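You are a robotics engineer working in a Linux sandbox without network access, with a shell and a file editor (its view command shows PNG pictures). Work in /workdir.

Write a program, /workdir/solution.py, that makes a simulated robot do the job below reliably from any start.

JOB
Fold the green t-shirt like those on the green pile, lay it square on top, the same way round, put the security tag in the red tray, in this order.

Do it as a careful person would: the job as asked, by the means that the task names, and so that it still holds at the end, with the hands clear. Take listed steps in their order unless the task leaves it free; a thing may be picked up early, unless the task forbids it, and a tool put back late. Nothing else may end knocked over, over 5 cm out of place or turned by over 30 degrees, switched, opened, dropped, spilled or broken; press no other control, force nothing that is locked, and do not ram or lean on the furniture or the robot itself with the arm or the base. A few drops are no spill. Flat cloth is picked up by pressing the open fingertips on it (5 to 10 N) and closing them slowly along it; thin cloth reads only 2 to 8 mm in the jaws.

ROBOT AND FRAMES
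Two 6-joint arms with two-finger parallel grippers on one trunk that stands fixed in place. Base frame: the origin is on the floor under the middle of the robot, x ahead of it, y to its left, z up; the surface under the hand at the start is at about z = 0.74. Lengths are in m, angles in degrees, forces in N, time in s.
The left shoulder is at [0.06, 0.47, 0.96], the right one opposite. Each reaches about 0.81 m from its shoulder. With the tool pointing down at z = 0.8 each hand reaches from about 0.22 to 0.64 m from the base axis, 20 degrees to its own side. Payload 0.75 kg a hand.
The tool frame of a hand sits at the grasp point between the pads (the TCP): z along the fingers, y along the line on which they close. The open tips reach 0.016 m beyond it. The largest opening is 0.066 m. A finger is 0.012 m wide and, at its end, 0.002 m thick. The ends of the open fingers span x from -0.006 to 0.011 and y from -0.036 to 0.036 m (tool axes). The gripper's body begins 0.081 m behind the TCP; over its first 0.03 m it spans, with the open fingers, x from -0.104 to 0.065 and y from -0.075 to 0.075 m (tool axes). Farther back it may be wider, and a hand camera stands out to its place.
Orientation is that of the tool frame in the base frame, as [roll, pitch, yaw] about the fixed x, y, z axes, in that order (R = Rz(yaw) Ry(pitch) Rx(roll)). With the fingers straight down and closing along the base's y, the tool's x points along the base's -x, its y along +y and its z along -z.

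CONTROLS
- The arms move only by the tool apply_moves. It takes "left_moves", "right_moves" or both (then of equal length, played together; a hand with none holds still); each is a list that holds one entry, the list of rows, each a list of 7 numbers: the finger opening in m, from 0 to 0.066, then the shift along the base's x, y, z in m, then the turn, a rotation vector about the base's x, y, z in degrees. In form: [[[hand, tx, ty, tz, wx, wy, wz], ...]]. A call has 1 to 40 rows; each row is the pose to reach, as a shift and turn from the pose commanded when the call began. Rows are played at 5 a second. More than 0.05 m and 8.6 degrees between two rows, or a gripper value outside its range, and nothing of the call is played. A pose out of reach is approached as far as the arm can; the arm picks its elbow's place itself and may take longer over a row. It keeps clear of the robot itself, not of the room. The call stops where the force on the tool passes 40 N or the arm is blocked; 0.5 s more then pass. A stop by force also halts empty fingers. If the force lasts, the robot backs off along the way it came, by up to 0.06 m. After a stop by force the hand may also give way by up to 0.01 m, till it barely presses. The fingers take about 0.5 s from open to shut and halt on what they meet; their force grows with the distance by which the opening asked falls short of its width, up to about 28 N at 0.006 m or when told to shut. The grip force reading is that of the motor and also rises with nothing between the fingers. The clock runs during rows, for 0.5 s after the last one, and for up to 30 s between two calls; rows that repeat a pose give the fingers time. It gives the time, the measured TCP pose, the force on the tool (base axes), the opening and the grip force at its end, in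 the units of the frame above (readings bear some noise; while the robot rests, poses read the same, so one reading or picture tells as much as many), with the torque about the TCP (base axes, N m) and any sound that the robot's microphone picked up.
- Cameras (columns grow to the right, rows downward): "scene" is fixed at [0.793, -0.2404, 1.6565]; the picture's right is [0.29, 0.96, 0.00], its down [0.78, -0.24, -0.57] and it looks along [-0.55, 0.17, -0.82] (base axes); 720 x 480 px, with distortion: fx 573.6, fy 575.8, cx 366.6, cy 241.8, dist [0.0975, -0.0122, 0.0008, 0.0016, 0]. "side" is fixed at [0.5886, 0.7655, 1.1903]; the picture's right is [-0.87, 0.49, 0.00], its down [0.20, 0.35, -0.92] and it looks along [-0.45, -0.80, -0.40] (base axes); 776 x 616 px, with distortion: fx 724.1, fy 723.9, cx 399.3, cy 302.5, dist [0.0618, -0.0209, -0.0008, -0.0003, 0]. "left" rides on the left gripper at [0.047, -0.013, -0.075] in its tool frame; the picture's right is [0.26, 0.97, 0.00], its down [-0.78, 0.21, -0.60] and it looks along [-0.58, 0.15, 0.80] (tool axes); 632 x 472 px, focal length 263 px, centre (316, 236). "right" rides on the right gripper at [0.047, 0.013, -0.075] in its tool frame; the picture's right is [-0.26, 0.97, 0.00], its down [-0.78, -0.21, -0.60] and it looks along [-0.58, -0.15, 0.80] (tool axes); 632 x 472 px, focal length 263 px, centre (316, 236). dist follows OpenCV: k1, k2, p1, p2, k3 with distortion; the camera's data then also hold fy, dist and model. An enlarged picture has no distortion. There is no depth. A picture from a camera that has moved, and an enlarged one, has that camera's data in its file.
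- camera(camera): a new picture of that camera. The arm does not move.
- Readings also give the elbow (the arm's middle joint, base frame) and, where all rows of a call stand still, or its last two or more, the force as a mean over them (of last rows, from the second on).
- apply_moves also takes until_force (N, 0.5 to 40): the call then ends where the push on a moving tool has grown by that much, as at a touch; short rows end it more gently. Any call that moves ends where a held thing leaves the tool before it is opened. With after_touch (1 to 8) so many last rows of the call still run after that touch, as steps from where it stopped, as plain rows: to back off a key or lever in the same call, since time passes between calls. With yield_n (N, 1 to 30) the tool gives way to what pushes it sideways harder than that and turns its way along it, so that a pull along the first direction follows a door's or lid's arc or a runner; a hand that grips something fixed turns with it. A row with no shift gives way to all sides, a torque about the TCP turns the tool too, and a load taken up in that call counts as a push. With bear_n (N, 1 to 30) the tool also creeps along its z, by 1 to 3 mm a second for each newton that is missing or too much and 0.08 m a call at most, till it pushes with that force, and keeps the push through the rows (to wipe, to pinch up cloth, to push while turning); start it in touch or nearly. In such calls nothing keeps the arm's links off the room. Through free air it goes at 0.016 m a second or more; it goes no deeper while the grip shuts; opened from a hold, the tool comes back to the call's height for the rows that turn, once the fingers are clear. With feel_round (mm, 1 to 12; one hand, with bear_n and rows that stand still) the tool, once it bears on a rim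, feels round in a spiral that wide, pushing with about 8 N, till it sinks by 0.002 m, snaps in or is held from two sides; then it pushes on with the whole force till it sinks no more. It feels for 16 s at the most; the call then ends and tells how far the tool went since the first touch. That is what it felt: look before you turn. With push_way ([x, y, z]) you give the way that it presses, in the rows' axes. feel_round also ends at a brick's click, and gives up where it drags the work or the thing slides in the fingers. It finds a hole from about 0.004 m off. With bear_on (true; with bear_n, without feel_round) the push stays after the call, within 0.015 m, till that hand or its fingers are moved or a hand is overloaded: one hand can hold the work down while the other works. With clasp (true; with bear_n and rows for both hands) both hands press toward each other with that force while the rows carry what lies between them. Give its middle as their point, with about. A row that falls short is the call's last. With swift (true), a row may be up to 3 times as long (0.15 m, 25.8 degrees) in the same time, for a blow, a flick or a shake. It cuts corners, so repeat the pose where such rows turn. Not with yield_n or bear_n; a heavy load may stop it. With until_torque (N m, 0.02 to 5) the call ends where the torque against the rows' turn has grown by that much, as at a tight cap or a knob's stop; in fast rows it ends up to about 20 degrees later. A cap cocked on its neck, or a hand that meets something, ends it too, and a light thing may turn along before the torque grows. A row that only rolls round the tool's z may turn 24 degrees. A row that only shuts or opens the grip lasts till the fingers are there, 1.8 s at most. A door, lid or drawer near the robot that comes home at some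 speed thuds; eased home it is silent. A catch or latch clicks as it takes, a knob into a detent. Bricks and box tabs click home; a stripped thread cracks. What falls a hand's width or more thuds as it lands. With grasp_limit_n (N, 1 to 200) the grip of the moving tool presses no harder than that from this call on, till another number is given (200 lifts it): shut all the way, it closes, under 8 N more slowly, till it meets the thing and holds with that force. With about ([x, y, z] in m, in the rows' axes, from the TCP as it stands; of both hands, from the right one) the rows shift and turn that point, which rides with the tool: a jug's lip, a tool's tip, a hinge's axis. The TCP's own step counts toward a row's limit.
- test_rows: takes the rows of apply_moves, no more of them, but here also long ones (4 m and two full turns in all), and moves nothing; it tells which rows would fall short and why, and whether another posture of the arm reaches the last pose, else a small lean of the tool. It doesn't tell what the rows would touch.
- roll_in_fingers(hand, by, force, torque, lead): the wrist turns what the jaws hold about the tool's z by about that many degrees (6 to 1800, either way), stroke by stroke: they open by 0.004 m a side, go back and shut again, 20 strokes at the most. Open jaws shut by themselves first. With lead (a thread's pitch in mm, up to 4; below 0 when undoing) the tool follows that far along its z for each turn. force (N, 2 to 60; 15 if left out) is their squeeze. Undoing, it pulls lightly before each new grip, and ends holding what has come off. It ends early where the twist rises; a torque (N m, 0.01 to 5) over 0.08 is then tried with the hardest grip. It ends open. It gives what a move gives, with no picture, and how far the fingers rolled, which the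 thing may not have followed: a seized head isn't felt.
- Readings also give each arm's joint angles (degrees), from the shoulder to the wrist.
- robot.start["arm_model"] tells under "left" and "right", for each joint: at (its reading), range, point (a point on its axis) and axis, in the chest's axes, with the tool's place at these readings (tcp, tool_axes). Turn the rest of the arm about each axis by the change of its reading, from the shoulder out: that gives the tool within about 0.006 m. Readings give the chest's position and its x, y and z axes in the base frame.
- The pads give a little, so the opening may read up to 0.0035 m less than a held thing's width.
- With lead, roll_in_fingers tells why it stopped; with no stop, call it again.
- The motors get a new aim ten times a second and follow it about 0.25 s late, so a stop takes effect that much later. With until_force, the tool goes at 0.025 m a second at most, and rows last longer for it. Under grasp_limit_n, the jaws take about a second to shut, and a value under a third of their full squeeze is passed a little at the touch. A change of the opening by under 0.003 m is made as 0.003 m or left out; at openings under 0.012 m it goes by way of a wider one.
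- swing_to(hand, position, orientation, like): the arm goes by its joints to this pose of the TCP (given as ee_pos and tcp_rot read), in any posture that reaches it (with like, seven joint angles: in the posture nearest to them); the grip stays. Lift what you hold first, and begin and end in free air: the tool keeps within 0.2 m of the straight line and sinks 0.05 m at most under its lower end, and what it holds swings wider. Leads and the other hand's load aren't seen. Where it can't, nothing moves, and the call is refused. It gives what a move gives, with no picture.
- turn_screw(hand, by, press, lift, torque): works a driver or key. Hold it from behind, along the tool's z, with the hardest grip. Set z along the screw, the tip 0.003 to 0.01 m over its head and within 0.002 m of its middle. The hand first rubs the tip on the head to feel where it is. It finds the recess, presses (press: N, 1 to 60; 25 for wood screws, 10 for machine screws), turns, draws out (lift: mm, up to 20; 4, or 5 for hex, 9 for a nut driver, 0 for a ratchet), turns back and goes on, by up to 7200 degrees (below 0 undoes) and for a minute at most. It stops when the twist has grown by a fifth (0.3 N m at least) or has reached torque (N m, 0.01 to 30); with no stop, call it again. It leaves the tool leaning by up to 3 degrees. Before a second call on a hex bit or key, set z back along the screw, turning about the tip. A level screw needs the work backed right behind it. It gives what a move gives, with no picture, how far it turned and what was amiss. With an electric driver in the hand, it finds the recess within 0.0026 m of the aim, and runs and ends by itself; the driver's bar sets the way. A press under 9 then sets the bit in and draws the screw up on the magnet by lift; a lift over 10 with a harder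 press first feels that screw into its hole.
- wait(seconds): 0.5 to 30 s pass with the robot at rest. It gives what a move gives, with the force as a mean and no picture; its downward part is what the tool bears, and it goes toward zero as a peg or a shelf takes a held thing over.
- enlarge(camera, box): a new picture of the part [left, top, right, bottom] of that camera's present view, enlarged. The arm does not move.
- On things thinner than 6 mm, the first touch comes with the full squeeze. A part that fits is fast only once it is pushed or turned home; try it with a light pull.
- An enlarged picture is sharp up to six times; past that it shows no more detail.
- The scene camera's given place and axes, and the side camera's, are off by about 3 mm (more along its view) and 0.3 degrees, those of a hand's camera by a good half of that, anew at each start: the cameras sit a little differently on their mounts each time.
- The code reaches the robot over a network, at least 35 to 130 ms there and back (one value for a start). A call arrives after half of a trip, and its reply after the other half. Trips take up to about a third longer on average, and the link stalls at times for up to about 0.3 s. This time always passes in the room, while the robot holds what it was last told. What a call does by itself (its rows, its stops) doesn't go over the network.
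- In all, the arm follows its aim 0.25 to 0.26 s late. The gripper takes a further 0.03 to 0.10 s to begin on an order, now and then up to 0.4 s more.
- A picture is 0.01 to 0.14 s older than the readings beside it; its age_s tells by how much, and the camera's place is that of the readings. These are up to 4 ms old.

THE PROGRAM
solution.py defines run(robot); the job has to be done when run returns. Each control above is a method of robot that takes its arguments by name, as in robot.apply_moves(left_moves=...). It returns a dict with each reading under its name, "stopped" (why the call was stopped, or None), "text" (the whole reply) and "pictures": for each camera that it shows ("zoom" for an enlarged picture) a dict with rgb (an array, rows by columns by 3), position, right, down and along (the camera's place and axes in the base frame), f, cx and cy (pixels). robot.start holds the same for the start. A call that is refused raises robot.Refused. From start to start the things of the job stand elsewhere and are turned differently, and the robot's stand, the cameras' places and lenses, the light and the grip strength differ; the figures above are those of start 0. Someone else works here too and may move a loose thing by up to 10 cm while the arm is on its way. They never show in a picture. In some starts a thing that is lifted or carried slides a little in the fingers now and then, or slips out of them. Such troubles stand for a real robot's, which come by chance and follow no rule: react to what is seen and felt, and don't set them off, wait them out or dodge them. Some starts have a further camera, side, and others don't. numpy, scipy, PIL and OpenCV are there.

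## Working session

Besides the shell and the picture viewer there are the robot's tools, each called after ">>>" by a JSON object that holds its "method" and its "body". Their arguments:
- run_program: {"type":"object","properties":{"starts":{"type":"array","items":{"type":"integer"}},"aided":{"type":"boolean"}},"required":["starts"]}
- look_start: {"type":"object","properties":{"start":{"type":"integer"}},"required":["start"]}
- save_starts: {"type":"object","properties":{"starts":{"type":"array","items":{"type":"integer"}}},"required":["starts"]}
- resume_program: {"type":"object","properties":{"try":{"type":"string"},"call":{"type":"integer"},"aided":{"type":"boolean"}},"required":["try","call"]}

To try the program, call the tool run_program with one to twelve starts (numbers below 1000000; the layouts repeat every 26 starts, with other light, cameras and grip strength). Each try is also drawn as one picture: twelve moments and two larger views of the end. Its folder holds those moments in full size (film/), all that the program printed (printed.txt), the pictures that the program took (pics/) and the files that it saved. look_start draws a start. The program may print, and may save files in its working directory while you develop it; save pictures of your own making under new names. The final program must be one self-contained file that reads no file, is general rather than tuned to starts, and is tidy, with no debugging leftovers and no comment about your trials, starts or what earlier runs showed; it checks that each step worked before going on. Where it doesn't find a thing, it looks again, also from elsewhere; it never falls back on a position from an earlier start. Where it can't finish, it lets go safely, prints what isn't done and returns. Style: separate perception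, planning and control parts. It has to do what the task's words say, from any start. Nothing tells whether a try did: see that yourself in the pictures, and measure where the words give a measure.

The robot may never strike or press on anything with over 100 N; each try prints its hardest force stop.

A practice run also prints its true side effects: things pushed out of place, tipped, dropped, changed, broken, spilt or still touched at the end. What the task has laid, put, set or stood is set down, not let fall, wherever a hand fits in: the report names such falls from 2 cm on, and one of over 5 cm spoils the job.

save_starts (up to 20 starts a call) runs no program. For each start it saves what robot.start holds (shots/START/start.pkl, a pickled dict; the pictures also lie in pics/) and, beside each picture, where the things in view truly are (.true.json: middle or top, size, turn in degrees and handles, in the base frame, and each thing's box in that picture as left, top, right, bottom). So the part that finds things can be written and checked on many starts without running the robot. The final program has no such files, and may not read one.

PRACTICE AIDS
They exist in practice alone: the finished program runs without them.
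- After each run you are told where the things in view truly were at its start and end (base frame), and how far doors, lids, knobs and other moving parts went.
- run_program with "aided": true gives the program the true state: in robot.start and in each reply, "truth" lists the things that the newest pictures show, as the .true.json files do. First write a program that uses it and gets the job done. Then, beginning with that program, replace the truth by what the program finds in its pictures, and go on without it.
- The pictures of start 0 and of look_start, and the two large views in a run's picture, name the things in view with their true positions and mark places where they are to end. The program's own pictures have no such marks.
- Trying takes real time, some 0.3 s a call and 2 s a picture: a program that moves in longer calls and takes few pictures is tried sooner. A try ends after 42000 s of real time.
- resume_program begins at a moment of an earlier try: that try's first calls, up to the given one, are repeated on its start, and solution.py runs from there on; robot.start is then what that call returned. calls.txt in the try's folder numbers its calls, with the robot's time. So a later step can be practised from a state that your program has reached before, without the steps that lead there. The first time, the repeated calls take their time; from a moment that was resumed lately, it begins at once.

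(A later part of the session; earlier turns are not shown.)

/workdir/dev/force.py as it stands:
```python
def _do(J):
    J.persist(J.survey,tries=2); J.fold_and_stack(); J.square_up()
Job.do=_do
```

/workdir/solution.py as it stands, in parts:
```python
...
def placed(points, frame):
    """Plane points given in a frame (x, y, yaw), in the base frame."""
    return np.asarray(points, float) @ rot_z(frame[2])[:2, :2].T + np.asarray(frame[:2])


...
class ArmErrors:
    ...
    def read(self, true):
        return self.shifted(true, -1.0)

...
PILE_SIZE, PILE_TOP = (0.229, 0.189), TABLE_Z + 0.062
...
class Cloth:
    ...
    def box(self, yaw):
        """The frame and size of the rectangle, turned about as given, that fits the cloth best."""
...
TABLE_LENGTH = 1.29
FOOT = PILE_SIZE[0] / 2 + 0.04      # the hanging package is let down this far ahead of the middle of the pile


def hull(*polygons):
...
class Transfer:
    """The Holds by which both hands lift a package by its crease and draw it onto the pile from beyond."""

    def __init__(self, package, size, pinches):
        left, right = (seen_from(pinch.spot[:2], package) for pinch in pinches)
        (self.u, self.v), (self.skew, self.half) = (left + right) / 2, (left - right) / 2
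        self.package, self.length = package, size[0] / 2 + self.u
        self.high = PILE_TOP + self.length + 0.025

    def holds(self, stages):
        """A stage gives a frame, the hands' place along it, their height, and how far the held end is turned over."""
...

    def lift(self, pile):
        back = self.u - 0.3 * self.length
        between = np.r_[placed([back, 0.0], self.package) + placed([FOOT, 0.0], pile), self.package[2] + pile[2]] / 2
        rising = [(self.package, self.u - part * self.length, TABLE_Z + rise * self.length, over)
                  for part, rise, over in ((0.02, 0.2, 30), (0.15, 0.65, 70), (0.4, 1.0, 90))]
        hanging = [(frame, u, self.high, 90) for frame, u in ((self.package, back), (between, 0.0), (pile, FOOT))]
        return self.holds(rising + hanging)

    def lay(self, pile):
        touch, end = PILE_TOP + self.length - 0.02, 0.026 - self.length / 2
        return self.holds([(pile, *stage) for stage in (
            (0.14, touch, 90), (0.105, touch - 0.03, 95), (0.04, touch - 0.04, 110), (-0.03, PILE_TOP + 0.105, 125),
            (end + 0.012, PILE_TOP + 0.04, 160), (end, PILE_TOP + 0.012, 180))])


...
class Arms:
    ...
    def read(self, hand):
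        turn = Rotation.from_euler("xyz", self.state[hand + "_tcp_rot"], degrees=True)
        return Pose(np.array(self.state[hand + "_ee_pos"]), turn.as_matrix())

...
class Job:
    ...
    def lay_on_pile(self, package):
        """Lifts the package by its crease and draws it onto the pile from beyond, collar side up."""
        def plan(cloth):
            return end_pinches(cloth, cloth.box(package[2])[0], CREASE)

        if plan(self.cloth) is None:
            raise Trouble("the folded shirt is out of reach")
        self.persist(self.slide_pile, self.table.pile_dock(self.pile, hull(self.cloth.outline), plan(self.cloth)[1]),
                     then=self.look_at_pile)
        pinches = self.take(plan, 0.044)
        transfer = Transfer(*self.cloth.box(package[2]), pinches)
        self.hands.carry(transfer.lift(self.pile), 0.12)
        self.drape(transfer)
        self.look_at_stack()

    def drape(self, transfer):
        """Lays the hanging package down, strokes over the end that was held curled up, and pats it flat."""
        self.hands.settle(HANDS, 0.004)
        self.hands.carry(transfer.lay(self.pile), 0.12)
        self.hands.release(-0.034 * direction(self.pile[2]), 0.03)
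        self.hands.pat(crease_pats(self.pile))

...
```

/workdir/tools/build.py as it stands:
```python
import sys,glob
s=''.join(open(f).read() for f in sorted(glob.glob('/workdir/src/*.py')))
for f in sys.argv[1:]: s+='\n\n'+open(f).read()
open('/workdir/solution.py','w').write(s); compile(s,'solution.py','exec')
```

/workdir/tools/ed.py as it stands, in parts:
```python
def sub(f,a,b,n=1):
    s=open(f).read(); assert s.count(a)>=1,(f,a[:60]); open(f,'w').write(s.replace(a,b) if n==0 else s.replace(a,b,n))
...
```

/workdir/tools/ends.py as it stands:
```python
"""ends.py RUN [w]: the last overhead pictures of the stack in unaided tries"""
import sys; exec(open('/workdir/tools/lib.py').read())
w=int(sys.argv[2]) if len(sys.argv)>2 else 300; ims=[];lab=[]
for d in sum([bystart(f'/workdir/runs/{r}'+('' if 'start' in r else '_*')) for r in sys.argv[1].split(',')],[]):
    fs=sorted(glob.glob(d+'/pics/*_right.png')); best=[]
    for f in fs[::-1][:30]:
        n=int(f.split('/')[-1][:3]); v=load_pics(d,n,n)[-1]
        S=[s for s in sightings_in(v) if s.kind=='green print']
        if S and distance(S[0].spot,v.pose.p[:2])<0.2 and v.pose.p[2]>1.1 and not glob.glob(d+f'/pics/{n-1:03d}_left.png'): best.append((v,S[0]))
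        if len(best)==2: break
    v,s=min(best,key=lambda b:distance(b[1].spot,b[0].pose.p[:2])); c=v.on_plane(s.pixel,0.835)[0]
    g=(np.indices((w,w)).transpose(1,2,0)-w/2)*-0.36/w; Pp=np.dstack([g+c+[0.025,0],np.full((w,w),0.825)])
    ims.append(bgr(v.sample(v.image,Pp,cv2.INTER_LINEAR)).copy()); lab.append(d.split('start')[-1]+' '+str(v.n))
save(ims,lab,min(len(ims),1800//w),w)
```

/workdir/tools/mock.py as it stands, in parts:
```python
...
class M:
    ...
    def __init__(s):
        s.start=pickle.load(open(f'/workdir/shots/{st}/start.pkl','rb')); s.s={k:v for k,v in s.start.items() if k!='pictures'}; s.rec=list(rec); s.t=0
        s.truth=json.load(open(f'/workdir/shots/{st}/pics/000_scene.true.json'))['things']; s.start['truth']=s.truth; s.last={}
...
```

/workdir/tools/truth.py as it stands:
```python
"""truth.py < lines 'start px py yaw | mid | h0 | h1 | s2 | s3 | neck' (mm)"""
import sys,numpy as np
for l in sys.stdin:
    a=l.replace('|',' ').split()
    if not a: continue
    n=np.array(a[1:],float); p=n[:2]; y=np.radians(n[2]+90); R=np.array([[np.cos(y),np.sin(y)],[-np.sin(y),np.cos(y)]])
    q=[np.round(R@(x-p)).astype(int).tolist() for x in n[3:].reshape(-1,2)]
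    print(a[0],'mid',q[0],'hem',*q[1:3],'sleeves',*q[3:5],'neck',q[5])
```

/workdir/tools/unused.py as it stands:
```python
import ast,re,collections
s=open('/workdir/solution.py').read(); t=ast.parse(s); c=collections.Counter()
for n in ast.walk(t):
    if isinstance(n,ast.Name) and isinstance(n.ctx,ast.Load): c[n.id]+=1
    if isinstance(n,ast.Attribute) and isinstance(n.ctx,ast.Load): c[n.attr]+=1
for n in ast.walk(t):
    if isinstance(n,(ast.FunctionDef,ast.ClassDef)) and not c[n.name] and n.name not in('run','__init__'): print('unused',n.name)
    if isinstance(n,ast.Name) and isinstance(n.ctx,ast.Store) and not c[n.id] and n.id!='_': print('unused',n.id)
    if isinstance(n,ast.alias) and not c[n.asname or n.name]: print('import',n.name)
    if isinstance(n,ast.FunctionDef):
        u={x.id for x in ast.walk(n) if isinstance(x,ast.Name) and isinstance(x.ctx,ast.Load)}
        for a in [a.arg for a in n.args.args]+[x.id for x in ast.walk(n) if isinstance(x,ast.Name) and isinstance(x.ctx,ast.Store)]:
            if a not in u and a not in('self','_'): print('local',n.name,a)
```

```bash
cd /workdir && grep -n "Transfer\|transfer\|drape" dev/hooks.py dev/force.py tools/mock.py | cut -c1-200; python3 - <<'E'
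exec(open('/workdir/tools/ed.py').read())
sub(P,'''FOOT = PILE_SIZE[0] / 2 + 0.04      # the hanging package is let down this far ahead of the middle of the pile
''','''FOOT = PILE_SIZE[0] / 2 + 0.04      # the hanging package is let down this far ahead of the middle of the pile
DRIFT = 0.004                       # and comes to lie this much to the left of where the hands are sent
''')
sub(P,'def __init__(self, package, size, pinches):','def __init__(self, package, size, pinches, pile):')
sub(P,'''        self.high = PILE_TOP + self.length + 0.025
''','''        self.goal = np.r_[placed([0.0, -DRIFT], pile), pile[2]]
''')
sub(P,'''    def lift(self, pile):
        back = self.u - 0.3 * self.length
        between = np.r_[placed([back, 0.0], self.package) + placed([FOOT, 0.0], pile), self.package[2] + pile[2]] / 2
        rising = [(self.package, self.u''','''    def lift(self):
        package, goal = self.package, self.goal
        back, high = self.u - 0.3 * self.length, PILE_TOP + self.length + 0.025
        between = np.r_[placed([back, 0.0], package) + placed([FOOT, 0.0], goal), package[2] + goal[2]] / 2
        rising = [(package, self.u''')
sub(P,'''[(frame, u, self.high, 90) for frame, u in ((self.package, back), (between, 0.0), (pile, FOOT))]''','''[(frame, u, high, 90) for frame, u in ((package, back), (between, 0.0), (goal, FOOT))]''')
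sub(P,'def lay(self, pile):','def lay(self):')
sub(P,'self.holds([(pile, *stage) for stage in (','self.holds([(self.goal, *stage) for stage in (')
sub(J,'Transfer(*self.cloth.box(package[2]), pinches)','Transfer(*self.cloth.box(package[2]), pinches, self.pile)')
sub(J,'transfer.lift(self.pile)','transfer.lift()')
sub(J,'transfer.lay(self.pile)','transfer.lay()')
E
grep -n "self.high" src/*.py; python3 tools/build.py dev/top.py dev/dbg.py dev/hooks.py && timeout 550 python3 tools/mock.py 3 2>&1 | tail -5; python3 tools/build.py; python3 tools/unused.py; awk 'length>120' solution.py; diff solution.py old/solution043.py | head -80
```

```text
dev/hooks.py:15:for _n,_t in (('fetch','fetch'),('stretch','stretch'),('lay_by_hem','flat'),('fold_sides','side'),('fold_half','half'),('turn_round','turn'),('lay_on_pile','drape'),('move_tray','tray'
dev/hooks.py:79:_wrap(Job,'drape',before=lambda s,*a:trace('HANG',peek(s)))
tools/mock.py:51:    first=G['STAGE'][0]=='drape' and J.hands.arms.robot.r.rel and abs(J.arms.grip['left']-0.066)<1 and CNT.get('laid')
tools/mock.py:54:def rel(s,*a,**k): CNT['laid']=G['STAGE'][0]=='drape'; return _r(s,*a,**k)
ok 384.6000000000004
630c630
< SETTLING = (0.02, 0.004)            # a package grows by so much as it is laid on the pile
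---
> SETTLING = 0.006                    # a package grows by so much as it is laid on the pile
1019d1018
< DRIFT = 0.004                       # and comes to lie this much to the left of where the hands are sent
1134c1133
< HEM, SHOULDERS, CREASE = End(-1, 0.018, 0.014), End(1, 0.056, 0.03), End(1, 0.06, 0.01)
---
> HEM, SHOULDERS, CREASE = End(-1, 0.018, 0.014), End(1, 0.056, 0.046), End(1, 0.06, 0.01)
1259c1258
<     def __init__(self, package, size, pinches, pile):
---
>     def __init__(self, package, size, pinches):
1263c1262
<         self.goal = np.r_[placed([0.0, -DRIFT], pile), pile[2]]
---
>         self.high = PILE_TOP + self.length + 0.025
1274,1278c1273,1276
<     def lift(self):
<         package, goal = self.package, self.goal
<         back, high = self.u - 0.3 * self.length, PILE_TOP + self.length + 0.025
<         between = np.r_[placed([back, 0.0], package) + placed([FOOT, 0.0], goal), package[2] + goal[2]] / 2
<         rising = [(package, self.u - part * self.length, TABLE_Z + rise * self.length, over)
---
>     def lift(self, pile):
>         back = self.u - 0.3 * self.length
>         between = np.r_[placed([back, 0.0], self.package) + placed([FOOT, 0.0], pile), self.package[2] + pile[2]] / 2
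>         rising = [(self.package, self.u - part * self.length, TABLE_Z + rise * self.length, over)
1280c1278
<         hanging = [(frame, u, high, 90) for frame, u in ((package, back), (between, 0.0), (goal, FOOT))]
---
>         hanging = [(frame, u, self.high, 90) for frame, u in ((self.package, back), (between, 0.0), (pile, FOOT))]
1283c1281
<     def lay(self):
---
>     def lay(self, pile):
1285c1283
<         return self.holds([(self.goal, *stage) for stage in (
---
>         return self.holds([(pile, *stage) for stage in (
1519,1522d1516
<         def close(*parts):
<             steps = [Step(grip=part * opening) for part in parts]
<             return self.arms.move({p.hand: steps for p in pinches}, bear_n=6, push_way=[0, 0, -1])
< 
1527,1529c1521,1522
<         stopped = close(1, 1, 0.75, 0.5, 0.25, 0, 0)
<         if stopped and "left the tool" in stopped:      # the squeeze can sag before the fingers are shut
<             stopped = close(0, 0, 0)
---
>         closing = [Step(grip=part * opening) for part in (1, 1, 0.75, 0.5, 0.25, 0, 0)]
>         stopped = self.arms.move({p.hand: closing for p in pinches}, bear_n=6, push_way=[0, 0, -1])
2042,2043c2035,2036
<         transfer = Transfer(*self.cloth.box(package[2]), pinches, self.pile)
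<         self.hands.carry(transfer.lift(), 0.12)
---
>         transfer = Transfer(*self.cloth.box(package[2]), pinches)
>         self.hands.carry(transfer.lift(self.pile), 0.12)
2050c2043
<         self.hands.carry(transfer.lay(), 0.12)
---
>         self.hands.carry(transfer.lay(self.pile), 0.12)
```

```bash
cd /workdir && cp solution.py old/solution044.py && cp -r src old/src044
```

```text
(no output)
```

>>> {"method": "run_program", "body": {"starts": [345,351,352,353,354,355,356,357,358,359,360,361]}}

```text
start 345: the program ran to its end; ended at 582 s after 357 calls; force stops 0; side effects: none; picture: runs/044_start345/film.png
truly, at the start (base frame, m): green t-shirt middle [0.425, -0.085, 0.768], its own corners (two of the hem, then the upper outer ends) [[0.463, -0.153, 0.742], [0.385, -0.098, 0.741], [0.501, -0.042, 0.741], [0.475, -0.08, 0.776]], the middle of its top edge [0.467, -0.069, 0.769], 22% lying open; security tag middle [0.281, -0.292, 0.751], turned 52.0 degrees; red tray top [0.403, 0.283, 0.744], turned 98.0 degrees; red tray middle [0.403, 0.283, 0.755], turned -82.0 degrees
truly, at the end (base frame, m): green t-shirt middle [0.47, -0.456, 0.815], its own corners (two of the hem, then the upper outer ends) [[0.554, -0.39, 0.809], [0.572, -0.487, 0.813], [0.521, -0.442, 0.824], [0.477, -0.391, 0.811]], the middle of its top edge [0.579, -0.426, 0.804], 29% lying open; security tag middle [0.408, 0.281, 0.755], turned 51.0 degrees; red tray top [0.41, 0.282, 0.744], turned 98.0 degrees; folded green t-shirt middle [0.48, -0.463, 0.792], turned -76.0 degrees; folded green t-shirt middle [0.487, -0.46, 0.771], turned -76.0 degrees; red tray middle [0.41, 0.282, 0.755], turned -82.0 degrees; folded green t-shirt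 middle [0.49, -0.453, 0.75], turned -78.0 degrees

start 351: the program ran to its end; ended at 574 s after 356 calls; force stops 0; side effects: none; picture: runs/044_start351/film.png
truly, at the start (base frame, m): green t-shirt middle [0.483, -0.13, 0.768], its own corners (two of the hem, then the upper outer ends) [[0.53, -0.193, 0.742], [0.444, -0.148, 0.741], [0.552, -0.077, 0.741], [0.531, -0.118, 0.776]], the middle of its top edge [0.522, -0.109, 0.769], 22% lying open; security tag middle [0.268, -0.406, 0.751], turned 156.0 degrees; red tray top [0.484, 0.155, 0.744], turned 72.0 degrees; red tray middle [0.484, 0.155, 0.755], turned -108.0 degrees; folded green t-shirt middle [0.587, -0.432, 0.792], turned -101.0 degrees; folded green t-shirt middle [0.588, -0.447, 0.771], turned -100.0 degrees
truly, at the end (base frame, m): green t-shirt middle [0.581, -0.438, 0.815], its own corners (two of the hem, then the upper outer ends) [[0.683, -0.396, 0.817], [0.65, -0.531, 0.812], [0.593, -0.448, 0.821], [0.576, -0.512, 0.813]], the middle of its top edge [0.696, -0.45, 0.801], 28% lying open; security tag middle [0.483, 0.151, 0.755], turned 156.0 degrees; red tray top [0.481, 0.155, 0.744], turned 71.0 degrees; folded green t-shirt middle [0.582, -0.435, 0.792], turned -104.0 degrees; folded green t-shirt middle [0.586, -0.441, 0.771], turned -101.0 degrees; folded green t-shirt middle [0.592, -0.434, 0.75], turned -102.0 degrees; red tray middle [0.481, 0.155, 0.755], turned -109.0 degrees

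start 352: the program ran to its end; ended at 567 s after 368 calls; force stops 0; side effects: none; picture: runs/044_start352/film.png
truly, at the start (base frame, m): green t-shirt middle [0.418, -0.068, 0.768], its own corners (two of the hem, then the upper outer ends) [[0.484, -0.108, 0.742], [0.389, -0.099, 0.741], [0.462, 0.008, 0.741], [0.458, -0.038, 0.776]], the middle of its top edge [0.446, -0.033, 0.769], 22% lying open; security tag middle [0.351, -0.372, 0.751], turned -168.0 degrees; red tray top [0.377, 0.199, 0.744], turned 127.0 degrees; red tray middle [0.377, 0.199, 0.755], turned -53.0 degrees; folded green t-shirt middle [0.541, -0.498, 0.792], turned -79.0 degrees; folded green t-shirt middle [0.547, -0.499, 0.771], turned -78.0 degrees; folded green t-shirt middle [0.551, -0.492, 0.75], turned -80.0 degrees
truly, at the end (base frame, m): green t-shirt middle [0.519, -0.502, 0.815], its own corners (two of the hem, then the upper outer ends) [[0.593, -0.461, 0.814], [0.586, -0.587, 0.813], [0.546, -0.493, 0.817], [0.557, -0.443, 0.811]], the middle of its top edge [0.644, -0.482, 0.797], 30% lying open; security tag middle [0.379, 0.196, 0.755], turned -168.0 degrees; red tray top [0.379, 0.198, 0.744], turned 127.0 degrees; folded green t-shirt middle [0.526, -0.501, 0.792], turned -80.0 degrees; folded green t-shirt middle [0.531, -0.496, 0.771], turned -79.0 degrees; red tray middle [0.379, 0.198, 0.755], turned -53.0 degrees; folded green t-shirt middle [0.534, -0.49, 0.75], turned -80.0 degrees

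start 353: the program ran to its end; ended at 649 s after 393 calls; force stops 0; side effects: none; picture: runs/044_start353/film.png
truly, at the start (base frame, m): green t-shirt middle [0.604, -0.102, 0.768], its own corners (two of the hem, then the upper outer ends) [[0.662, -0.154, 0.742], [0.57, -0.126, 0.741], [0.662, -0.036, 0.741], [0.649, -0.08, 0.776]], the middle of its top edge [0.638, -0.073, 0.769], 22% lying open; security tag middle [0.506, -0.375, 0.751], turned -74.0 degrees; red tray top [0.475, 0.246, 0.744], turned 72.0 degrees; red tray middle [0.475, 0.246, 0.755], turned -108.0 degrees
truly, at the end (base frame, m): green t-shirt middle [0.569, -0.555, 0.817], its own corners (two of the hem, then the upper outer ends) [[0.662, -0.529, 0.817], [0.623, -0.615, 0.81], [0.581, -0.515, 0.83], [0.642, -0.51, 0.825]], the middle of its top edge [0.695, -0.592, 0.804], 29% lying open; security tag middle [0.469, 0.243, 0.755], turned -71.0 degrees; red tray top [0.471, 0.246, 0.744], turned 72.0 degrees; red tray middle [0.471, 0.246, 0.755], turned -108.0 degrees; folded green t-shirt middle [0.586, -0.567, 0.792], turned -106.0 degrees; folded green t-shirt middle [0.586, -0.574, 0.771], turned -104.0 degrees; folded green t-shirt middle [0.59, -0.568, 0.75], turned -106.0 degrees

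start 354: the program ran to its end; ended at 535 s after 341 calls; force stops 0; side effects: none; picture: runs/044_start354/film.png
truly, at the start (base frame, m): green t-shirt middle [0.461, 0.154, 0.768], its own corners (two of the hem, then the upper outer ends) [[0.509, 0.093, 0.742], [0.423, 0.135, 0.741], [0.528, 0.209, 0.741], [0.509, 0.168, 0.777]], the middle of its top edge [0.499, 0.177, 0.769], 22% lying open; security tag middle [0.35, -0.375, 0.751], turned 173.0 degrees; red tray top [0.382, 0.363, 0.744], turned 63.0 degrees; folded green t-shirt middle [0.422, -0.182, 0.792], turned -101.0 degrees; folded green t-shirt middle [0.424, -0.197, 0.771], turned -100.0 degrees; folded green t-shirt middle [0.43, -0.19, 0.75], turned -102.0 degrees; red tray middle [0.382, 0.363, 0.755], turned -117.0 degrees
truly, at the end (base frame, m): green t-shirt middle [0.402, -0.17, 0.817], its own corners (two of the hem, then the upper outer ends) [[0.472, -0.118, 0.811], [0.453, -0.208, 0.81], [0.461, -0.174, 0.832], [0.442, -0.138, 0.819]], the middle of its top edge [0.525, -0.185, 0.804], 29% lying open; security tag middle [0.38, 0.36, 0.755], turned 174.0 degrees; red tray top [0.386, 0.359, 0.744], turned 63.0 degrees; red tray middle [0.386, 0.359, 0.755], turned -117.0 degrees; folded green t-shirt middle [0.415, -0.177, 0.792], turned -97.0 degrees; folded green t-shirt middle [0.418, -0.189, 0.771], turned -96.0 degrees; folded green t-shirt middle [0.424, -0.186, 0.75], turned -97.0 degrees

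start 355: the program ran to its end; ended at 598 s after 390 calls; force stops 0; side effects: none; picture: runs/044_start355/film.png
truly, at the start (base frame, m): green t-shirt middle [0.553, -0.184, 0.768], its own corners (two of the hem, then the upper outer ends) [[0.581, -0.257, 0.742], [0.511, -0.191, 0.741], [0.634, -0.152, 0.741], [0.603, -0.185, 0.777]], the middle of its top edge [0.597, -0.174, 0.769], 22% lying open; security tag middle [0.327, -0.4, 0.751], turned 85.0 degrees; red tray top [0.412, 0.147, 0.744], turned 61.0 degrees; red tray middle [0.412, 0.147, 0.755], turned -119.0 degrees
truly, at the end (base frame, m): green t-shirt middle [0.579, -0.647, 0.818], its own corners (two of the hem, then the upper outer ends) [[0.654, -0.578, 0.808], [0.639, -0.679, 0.816], [0.631, -0.657, 0.834], [0.634, -0.586, 0.816]], the middle of its top edge [0.695, -0.62, 0.803], 30% lying open; security tag middle [0.414, 0.144, 0.755], turned 85.0 degrees; red tray top [0.415, 0.144, 0.744], turned 61.0 degrees; red tray middle [0.415, 0.144, 0.755], turned -119.0 degrees

start 356: the program ran to its end; ended at 589 s after 353 calls; force stops 0; side effects: none; picture: runs/044_start356/film.png
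truly, at the start (base frame, m): green t-shirt middle [0.373, 0.032, 0.768], its own corners (two of the hem, then the upper outer ends) [[0.418, -0.032, 0.742], [0.334, 0.016, 0.741], [0.444, 0.083, 0.741], [0.422, 0.043, 0.777]], the middle of its top edge [0.413, 0.052, 0.769], 22% lying open; security tag middle [0.314, -0.277, 0.751], turned 151.0 degrees; red tray top [0.455, 0.27, 0.744], turned 51.0 degrees; folded green t-shirt middle [0.395, -0.454, 0.792], turned -84.0 degrees; folded green t-shirt middle [0.401, -0.455, 0.771], turned -83.0 degrees; folded green t-shirt middle [0.406, -0.45, 0.75], turned -85.0 degrees; red tray middle [0.455, 0.27, 0.755], turned -129.0 degrees
truly, at the end (base frame, m): green t-shirt middle [0.387, -0.468, 0.817], its own corners (two of the hem, then the upper outer ends) [[0.483, -0.401, 0.805], [0.457, -0.496, 0.811], [0.424, -0.447, 0.83], [0.443, -0.517, 0.818]], the middle of its top edge [0.507, -0.452, 0.803], 28% lying open; security tag middle [0.453, 0.265, 0.755], turned 166.0 degrees; red tray top [0.459, 0.267, 0.744], turned 52.0 degrees; folded green t-shirt middle [0.396, -0.464, 0.792], turned -87.0 degrees; folded green t-shirt middle [0.405, -0.463, 0.771], turned -85.0 degrees; folded green t-shirt middle [0.41, -0.458, 0.75], turned -87.0 degrees; red tray middle [0.459, 0.267, 0.755], turned -128.0 degrees

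start 357: the program ran to its end; ended at 551 s after 339 calls; force stops 0; side effects: none; picture: runs/044_start357/film.png
truly, at the start (base frame, m): green t-shirt middle [0.457, -0.089, 0.768], its own corners (two of the hem, then the upper outer ends) [[0.514, -0.142, 0.742], [0.422, -0.113, 0.741], [0.516, -0.025, 0.741], [0.503, -0.069, 0.776]], the middle of its top edge [0.492, -0.061, 0.769], 22% lying open; security tag middle [0.284, -0.275, 0.751], turned -111.0 degrees; red tray top [0.374, 0.262, 0.744], turned 120.0 degrees; red tray middle [0.374, 0.262, 0.755], turned -60.0 degrees
truly, at the end (base frame, m): green t-shirt middle [0.568, -0.379, 0.815], its own corners (two of the hem, then the upper outer ends) [[0.699, -0.321, 0.782], [0.598, -0.45, 0.822], [0.606, -0.381, 0.823], [0.609, -0.383, 0.818]], the middle of its top edge [0.676, -0.427, 0.795], 31% lying open; security tag middle [0.371, 0.258, 0.755], turned -111.0 degrees; red tray top [0.371, 0.258, 0.744], turned 120.0 degrees; red tray middle [0.371, 0.258, 0.755], turned -60.0 degrees; folded green t-shirt middle [0.564, -0.382, 0.792], turned -114.0 degrees; folded green t-shirt middle [0.566, -0.383, 0.771], turned -109.0 degrees; folded green t-shirt middle [0.569, -0.377, 0.75], turned -109.0 degrees

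start 358: the program ran to its end; ended at 589 s after 374 calls; force stops 0; side effects: none; picture: runs/044_start358/film.png
truly, at the start (base frame, m): green t-shirt middle [0.509, 0.153, 0.768], its own corners (two of the hem, then the upper outer ends) [[0.574, 0.109, 0.742], [0.479, 0.124, 0.741], [0.557, 0.226, 0.741], [0.551, 0.18, 0.776]], the middle of its top edge [0.539, 0.186, 0.769], 22% lying open; security tag middle [0.408, -0.153, 0.751], turned 160.0 degrees; red tray top [0.377, 0.383, 0.744], turned 60.0 degrees; red tray middle [0.377, 0.383, 0.755], turned -120.0 degrees
truly, at the end (base frame, m): green t-shirt middle [0.646, -0.185, 0.815], its own corners (two of the hem, then the upper outer ends) [[0.738, -0.128, 0.808], [0.711, -0.269, 0.812], [0.673, -0.175, 0.813], [0.72, -0.124, 0.818]], the middle of its top edge [0.764, -0.191, 0.789], 31% lying open; security tag middle [0.376, 0.384, 0.755], turned 159.0 degrees; red tray top [0.378, 0.381, 0.744], turned 59.0 degrees; red tray middle [0.378, 0.381, 0.755], turned -121.0 degrees

start 359: the program ran to its end; ended at 624 s after 381 calls; force stops 0; side effects: none; picture: runs/044_start359/film.png
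truly, at the start (base frame, m): green t-shirt middle [0.495, 0.029, 0.768], its own corners (two of the hem, then the upper outer ends) [[0.561, -0.012, 0.742], [0.465, -0.001, 0.741], [0.541, 0.104, 0.741], [0.536, 0.058, 0.777]], the middle of its top edge [0.524, 0.063, 0.769], 22% lying open; security tag middle [0.343, -0.251, 0.751], turned -153.0 degrees; red tray top [0.335, 0.283, 0.744], turned 106.0 degrees; red tray middle [0.335, 0.283, 0.755], turned -74.0 degrees; folded green t-shirt middle [0.557, -0.389, 0.792], turned -115.0 degrees
truly, at the end (base frame, m): green t-shirt middle [0.536, -0.386, 0.815], its own corners (two of the hem, then the upper outer ends) [[0.648, -0.381, 0.806], [0.568, -0.467, 0.812], [0.547, -0.409, 0.81], [0.587, -0.365, 0.812]], the middle of its top edge [0.643, -0.44, 0.8], 29% lying open; security tag middle [0.342, 0.282, 0.755], turned -152.0 degrees; red tray top [0.342, 0.282, 0.744], turned 106.0 degrees; red tray middle [0.342, 0.282, 0.755], turned -74.0 degrees; folded green t-shirt middle [0.542, -0.382, 0.792], turned -113.0 degrees; folded green t-shirt middle [0.543, -0.385, 0.771], turned -110.0 degrees; folded green t-shirt middle [0.547, -0.379, 0.75], turned -112.0 degrees

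start 360: the program ran to its end; ended at 555 s after 354 calls; force stops 0; side effects: none; picture: runs/044_start360/film.png
truly, at the start (base frame, m): green t-shirt middle [0.429, -0.072, 0.768], its own corners (two of the hem, then the upper outer ends) [[0.497, -0.11, 0.742], [0.401, -0.103, 0.741], [0.471, 0.005, 0.741], [0.469, -0.041, 0.776]], the middle of its top edge [0.456, -0.036, 0.769], 22% lying open; security tag middle [0.399, -0.483, 0.751], turned 101.0 degrees; red tray top [0.499, 0.248, 0.744], turned 73.0 degrees; folded green t-shirt middle [0.583, -0.388, 0.792], turned -95.0 degrees; folded green t-shirt middle [0.586, -0.398, 0.771], turned -94.0 degrees; folded green t-shirt middle [0.592, -0.395, 0.75], turned -97.0 degrees; red tray middle [0.499, 0.248, 0.755], turned -107.0 degrees
truly, at the end (base frame, m): green t-shirt middle [0.545, -0.38, 0.816], its own corners (two of the hem, then the upper outer ends) [[0.617, -0.36, 0.81], [0.616, -0.407, 0.811], [0.584, -0.35, 0.825], [0.59, -0.356, 0.811]], the middle of its top edge [0.671, -0.395, 0.804], 29% lying open; security tag middle [0.505, 0.239, 0.755], turned 99.0 degrees; red tray top [0.511, 0.245, 0.744], turned 73.0 degrees; folded green t-shirt middle [0.559, -0.384, 0.792], turned -97.0 degrees; folded green t-shirt middle [0.562, -0.39, 0.771], turned -94.0 degrees; folded green t-shirt middle [0.564, -0.386, 0.75], turned -96.0 degrees; red tray middle [0.511, 0.245, 0.755], turned -107.0 degrees

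start 361: the program ran to its end; ended at 561 s after 344 calls; force stops 0; side effects: none; picture: runs/044_start361/film.png
truly, at the start (base frame, m): green t-shirt middle [0.485, -0.194, 0.768], its own corners (two of the hem, then the upper outer ends) [[0.526, -0.26, 0.742], [0.445, -0.209, 0.741], [0.558, -0.147, 0.741], [0.534, -0.186, 0.776]], the middle of its top edge [0.525, -0.176, 0.769], 22% lying open; security tag middle [0.296, -0.434, 0.751], turned 156.0 degrees; red tray top [0.353, 0.057, 0.744], turned 73.0 degrees; red tray middle [0.353, 0.057, 0.755], turned -107.0 degrees; folded green t-shirt middle [0.541, -0.501, 0.792], turned -98.0 degrees; folded green t-shirt middle [0.543, -0.513, 0.771], turned -97.0 degrees; folded green t-shirt middle [0.549, -0.51, 0.75], turned -100.0 degrees
truly, at the end (base frame, m): green t-shirt middle [0.513, -0.497, 0.817], its own corners (two of the hem, then the upper outer ends) [[0.584, -0.454, 0.808], [0.558, -0.563, 0.803], [0.553, -0.568, 0.83], [0.588, -0.459, 0.809]], the middle of its top edge [0.635, -0.534, 0.804], 30% lying open; security tag middle [0.358, 0.059, 0.755], turned 141.0 degrees; red tray top [0.353, 0.052, 0.744], turned 73.0 degrees; folded green t-shirt middle [0.53, -0.506, 0.792], turned -101.0 degrees; folded green t-shirt middle [0.531, -0.512, 0.771], turned -98.0 degrees; folded green t-shirt middle [0.533, -0.505, 0.75], turned -99.0 degrees
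```

```bash
cd /workdir; cat runs/044_*/printed.txt; python3 tools/truth.py <<'E'
345 480 -463 -76 470 -456 554 -390 572 -487 521 -442 477 -391 579 -426
351 582 -435 -104 581 -438 683 -396 650 -531 593 -448 576 -512 696 -450
352 526 -501 -80 519 -502 593 -461 586 -587 546 -493 557 -443 644 -482
353 586 -567 -106 569 -555 662 -529 623 -615 581 -515 642 -510 695 -592
354 415 -177 -97 402 -170 472 -118 453 -208 461 -174 442 -138 525 -185
356 396 -464 -87 387 -468 483 -401 457 -496 424 -447 443 -517 507 -452
357 564 -382 -114 568 -379 699 -321 598 -450 606 -381 609 -383 676 -427
359 542 -382 -113 536 -386 648 -381 568 -467 547 -409 587 -365 643 -440
360 559 -384 -97 545 -380 617 -360 616 -407 584 -350 590 -356 671 -395
361 530 -506 -101 513 -497 584 -454 558 -563 553 -568 588 -459 635 -534
E
python3 tools/measure.py 044 440 | cut -c1-110
```

```text
345 mid [-8, 9] hem [89, 53] [83, -46] sleeves [45, 10] [15, 71] neck [105, 12]
351 mid [0, -3] hem [89, 62] [89, -77] sleeves [14, -10] [13, -76] neck [114, 13]
352 mid [-7, 0] hem [73, 28] [44, -95] sleeves [21, 4] [41, 52] neck [120, -2]
353 mid [-20, 7] hem [63, 57] [49, -36] sleeves [-19, 49] [38, 70] neck [112, 6]
354 mid [-14, 5] hem [49, 66] [41, -26] sleeves [45, 9] [22, 42] neck [110, 5]
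356 mid [-9, -4] hem [90, 58] [59, -35] sleeves [29, 16] [44, -55] neck [111, 6]
357 mid [2, 4] hem [99, 111] [59, -48] sleeves [38, 18] [42, 17] neck [121, 4]
359 mid [-4, -6] hem [97, 42] [57, -68] sleeves [15, -23] [35, 33] neck [116, -14]
360 mid [-14, 2] hem [55, 31] [59, -16] sleeves [21, 37] [27, 32] neck [113, 3]
361 mid [-18, 6] hem [43, 61] [38, -51] sleeves [34, -56] [48, 57] neck [108, -7]
345 cal 0.31 pics 263 285 squared 0 top in pile [12. 11. -2.] collar 7 height 31 overhang far/left/near/right 
351 cal 0.44 pics 253 274 squared 0 top in pile [19. 13.  1.] collar 15 height 28 overhang far/left/near/right
352 cal 0.37 pics 253 275 squared 0 top in pile [30.  5. -5.] collar -5 height 33 overhang far/left/near/right
353 cal 0.33 pics 302 323 squared 0 top in pile [19. -4. -0.] collar -4 height 32 overhang far/left/near/right
354 cal 0.63 pics 260 281 squared 0 top in pile [18. 10.  0.] collar 10 height 36 overhang far/left/near/right
355 cal 0.33 pics 275 296 squared 0 top in pile [27.  9. -2.] collar 6 height 39 overhang far/left/near/right 
356 cal 0.48 pics 265 288 squared 0 top in pile [19.  7.  1.] collar 9 height 37 overhang far/left/near/right 
357 cal 0.31 pics 254 276 squared 0 top in pile [27. -1. -4.] collar -9 height 30 overhang far/left/near/right
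358 cal 0.34 pics 290 312 squared 0 top in pile [32.  9. -3.] collar 2 height 29 overhang far/left/near/right 
359 cal 0.38 pics 282 305 squared 0 top in pile [ 20. -17.  -9.] collar -35 height 34 overhang far/left/near/r
360 cal 0.49 pics 256 278 squared 0 top in pile [18. -1. -1.] collar -3 height 34 overhang far/left/near/right
361 cal 0.32 pics 264 286 squared 0 top in pile [22. -2. -8.] collar -17 height 38 overhang far/left/near/righ
```

View /workdir/view/a.png

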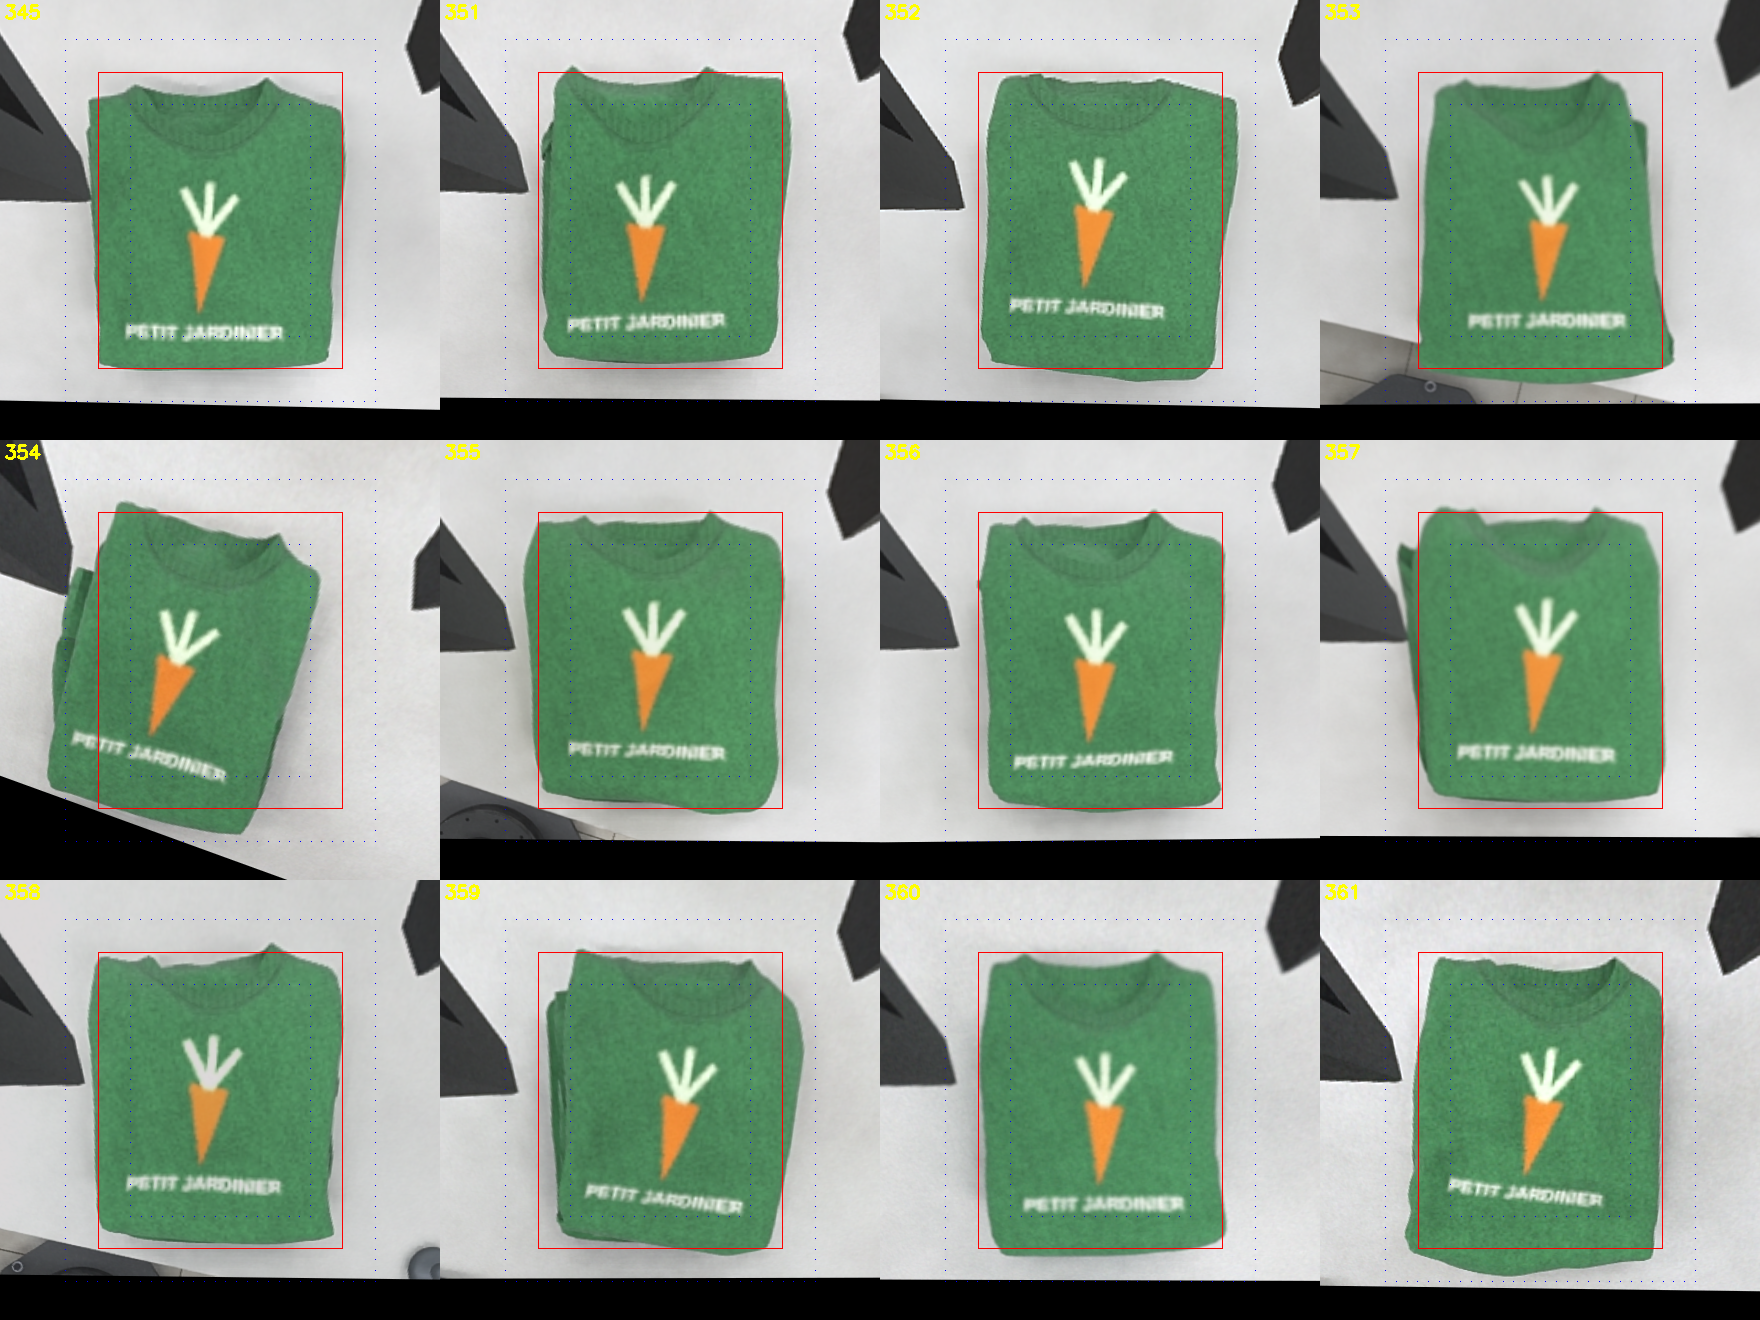

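```bash
cd /workdir && python3 tools/ends.py 044 300 && cp view/a.png view/b.png && python3 tools/packs.py 044_start357,044_start359,044_start353,044_start352,044_start361,044_start351 300 && python3 - <<'E'
import cv2,numpy as np
cv2.imwrite('/workdir/view/a.png',np.vstack([cv2.imread('/workdir/view/b.png'),cv2.imread('/workdir/view/a.png')]))
E
```

```text
357  [232] [210. 185.]  [243] [215. 191.]
359  [249] [207. 185.]  [271] [212. 178.]
353  [259] [213. 203.]  [291] [219. 196.]
352  [220] [214. 188.]  [243] [221. 184.]
361  [231] [227. 204.]  [253] [232. 205.]
351  [209] [210. 194.]  [242] [213. 187.]
```

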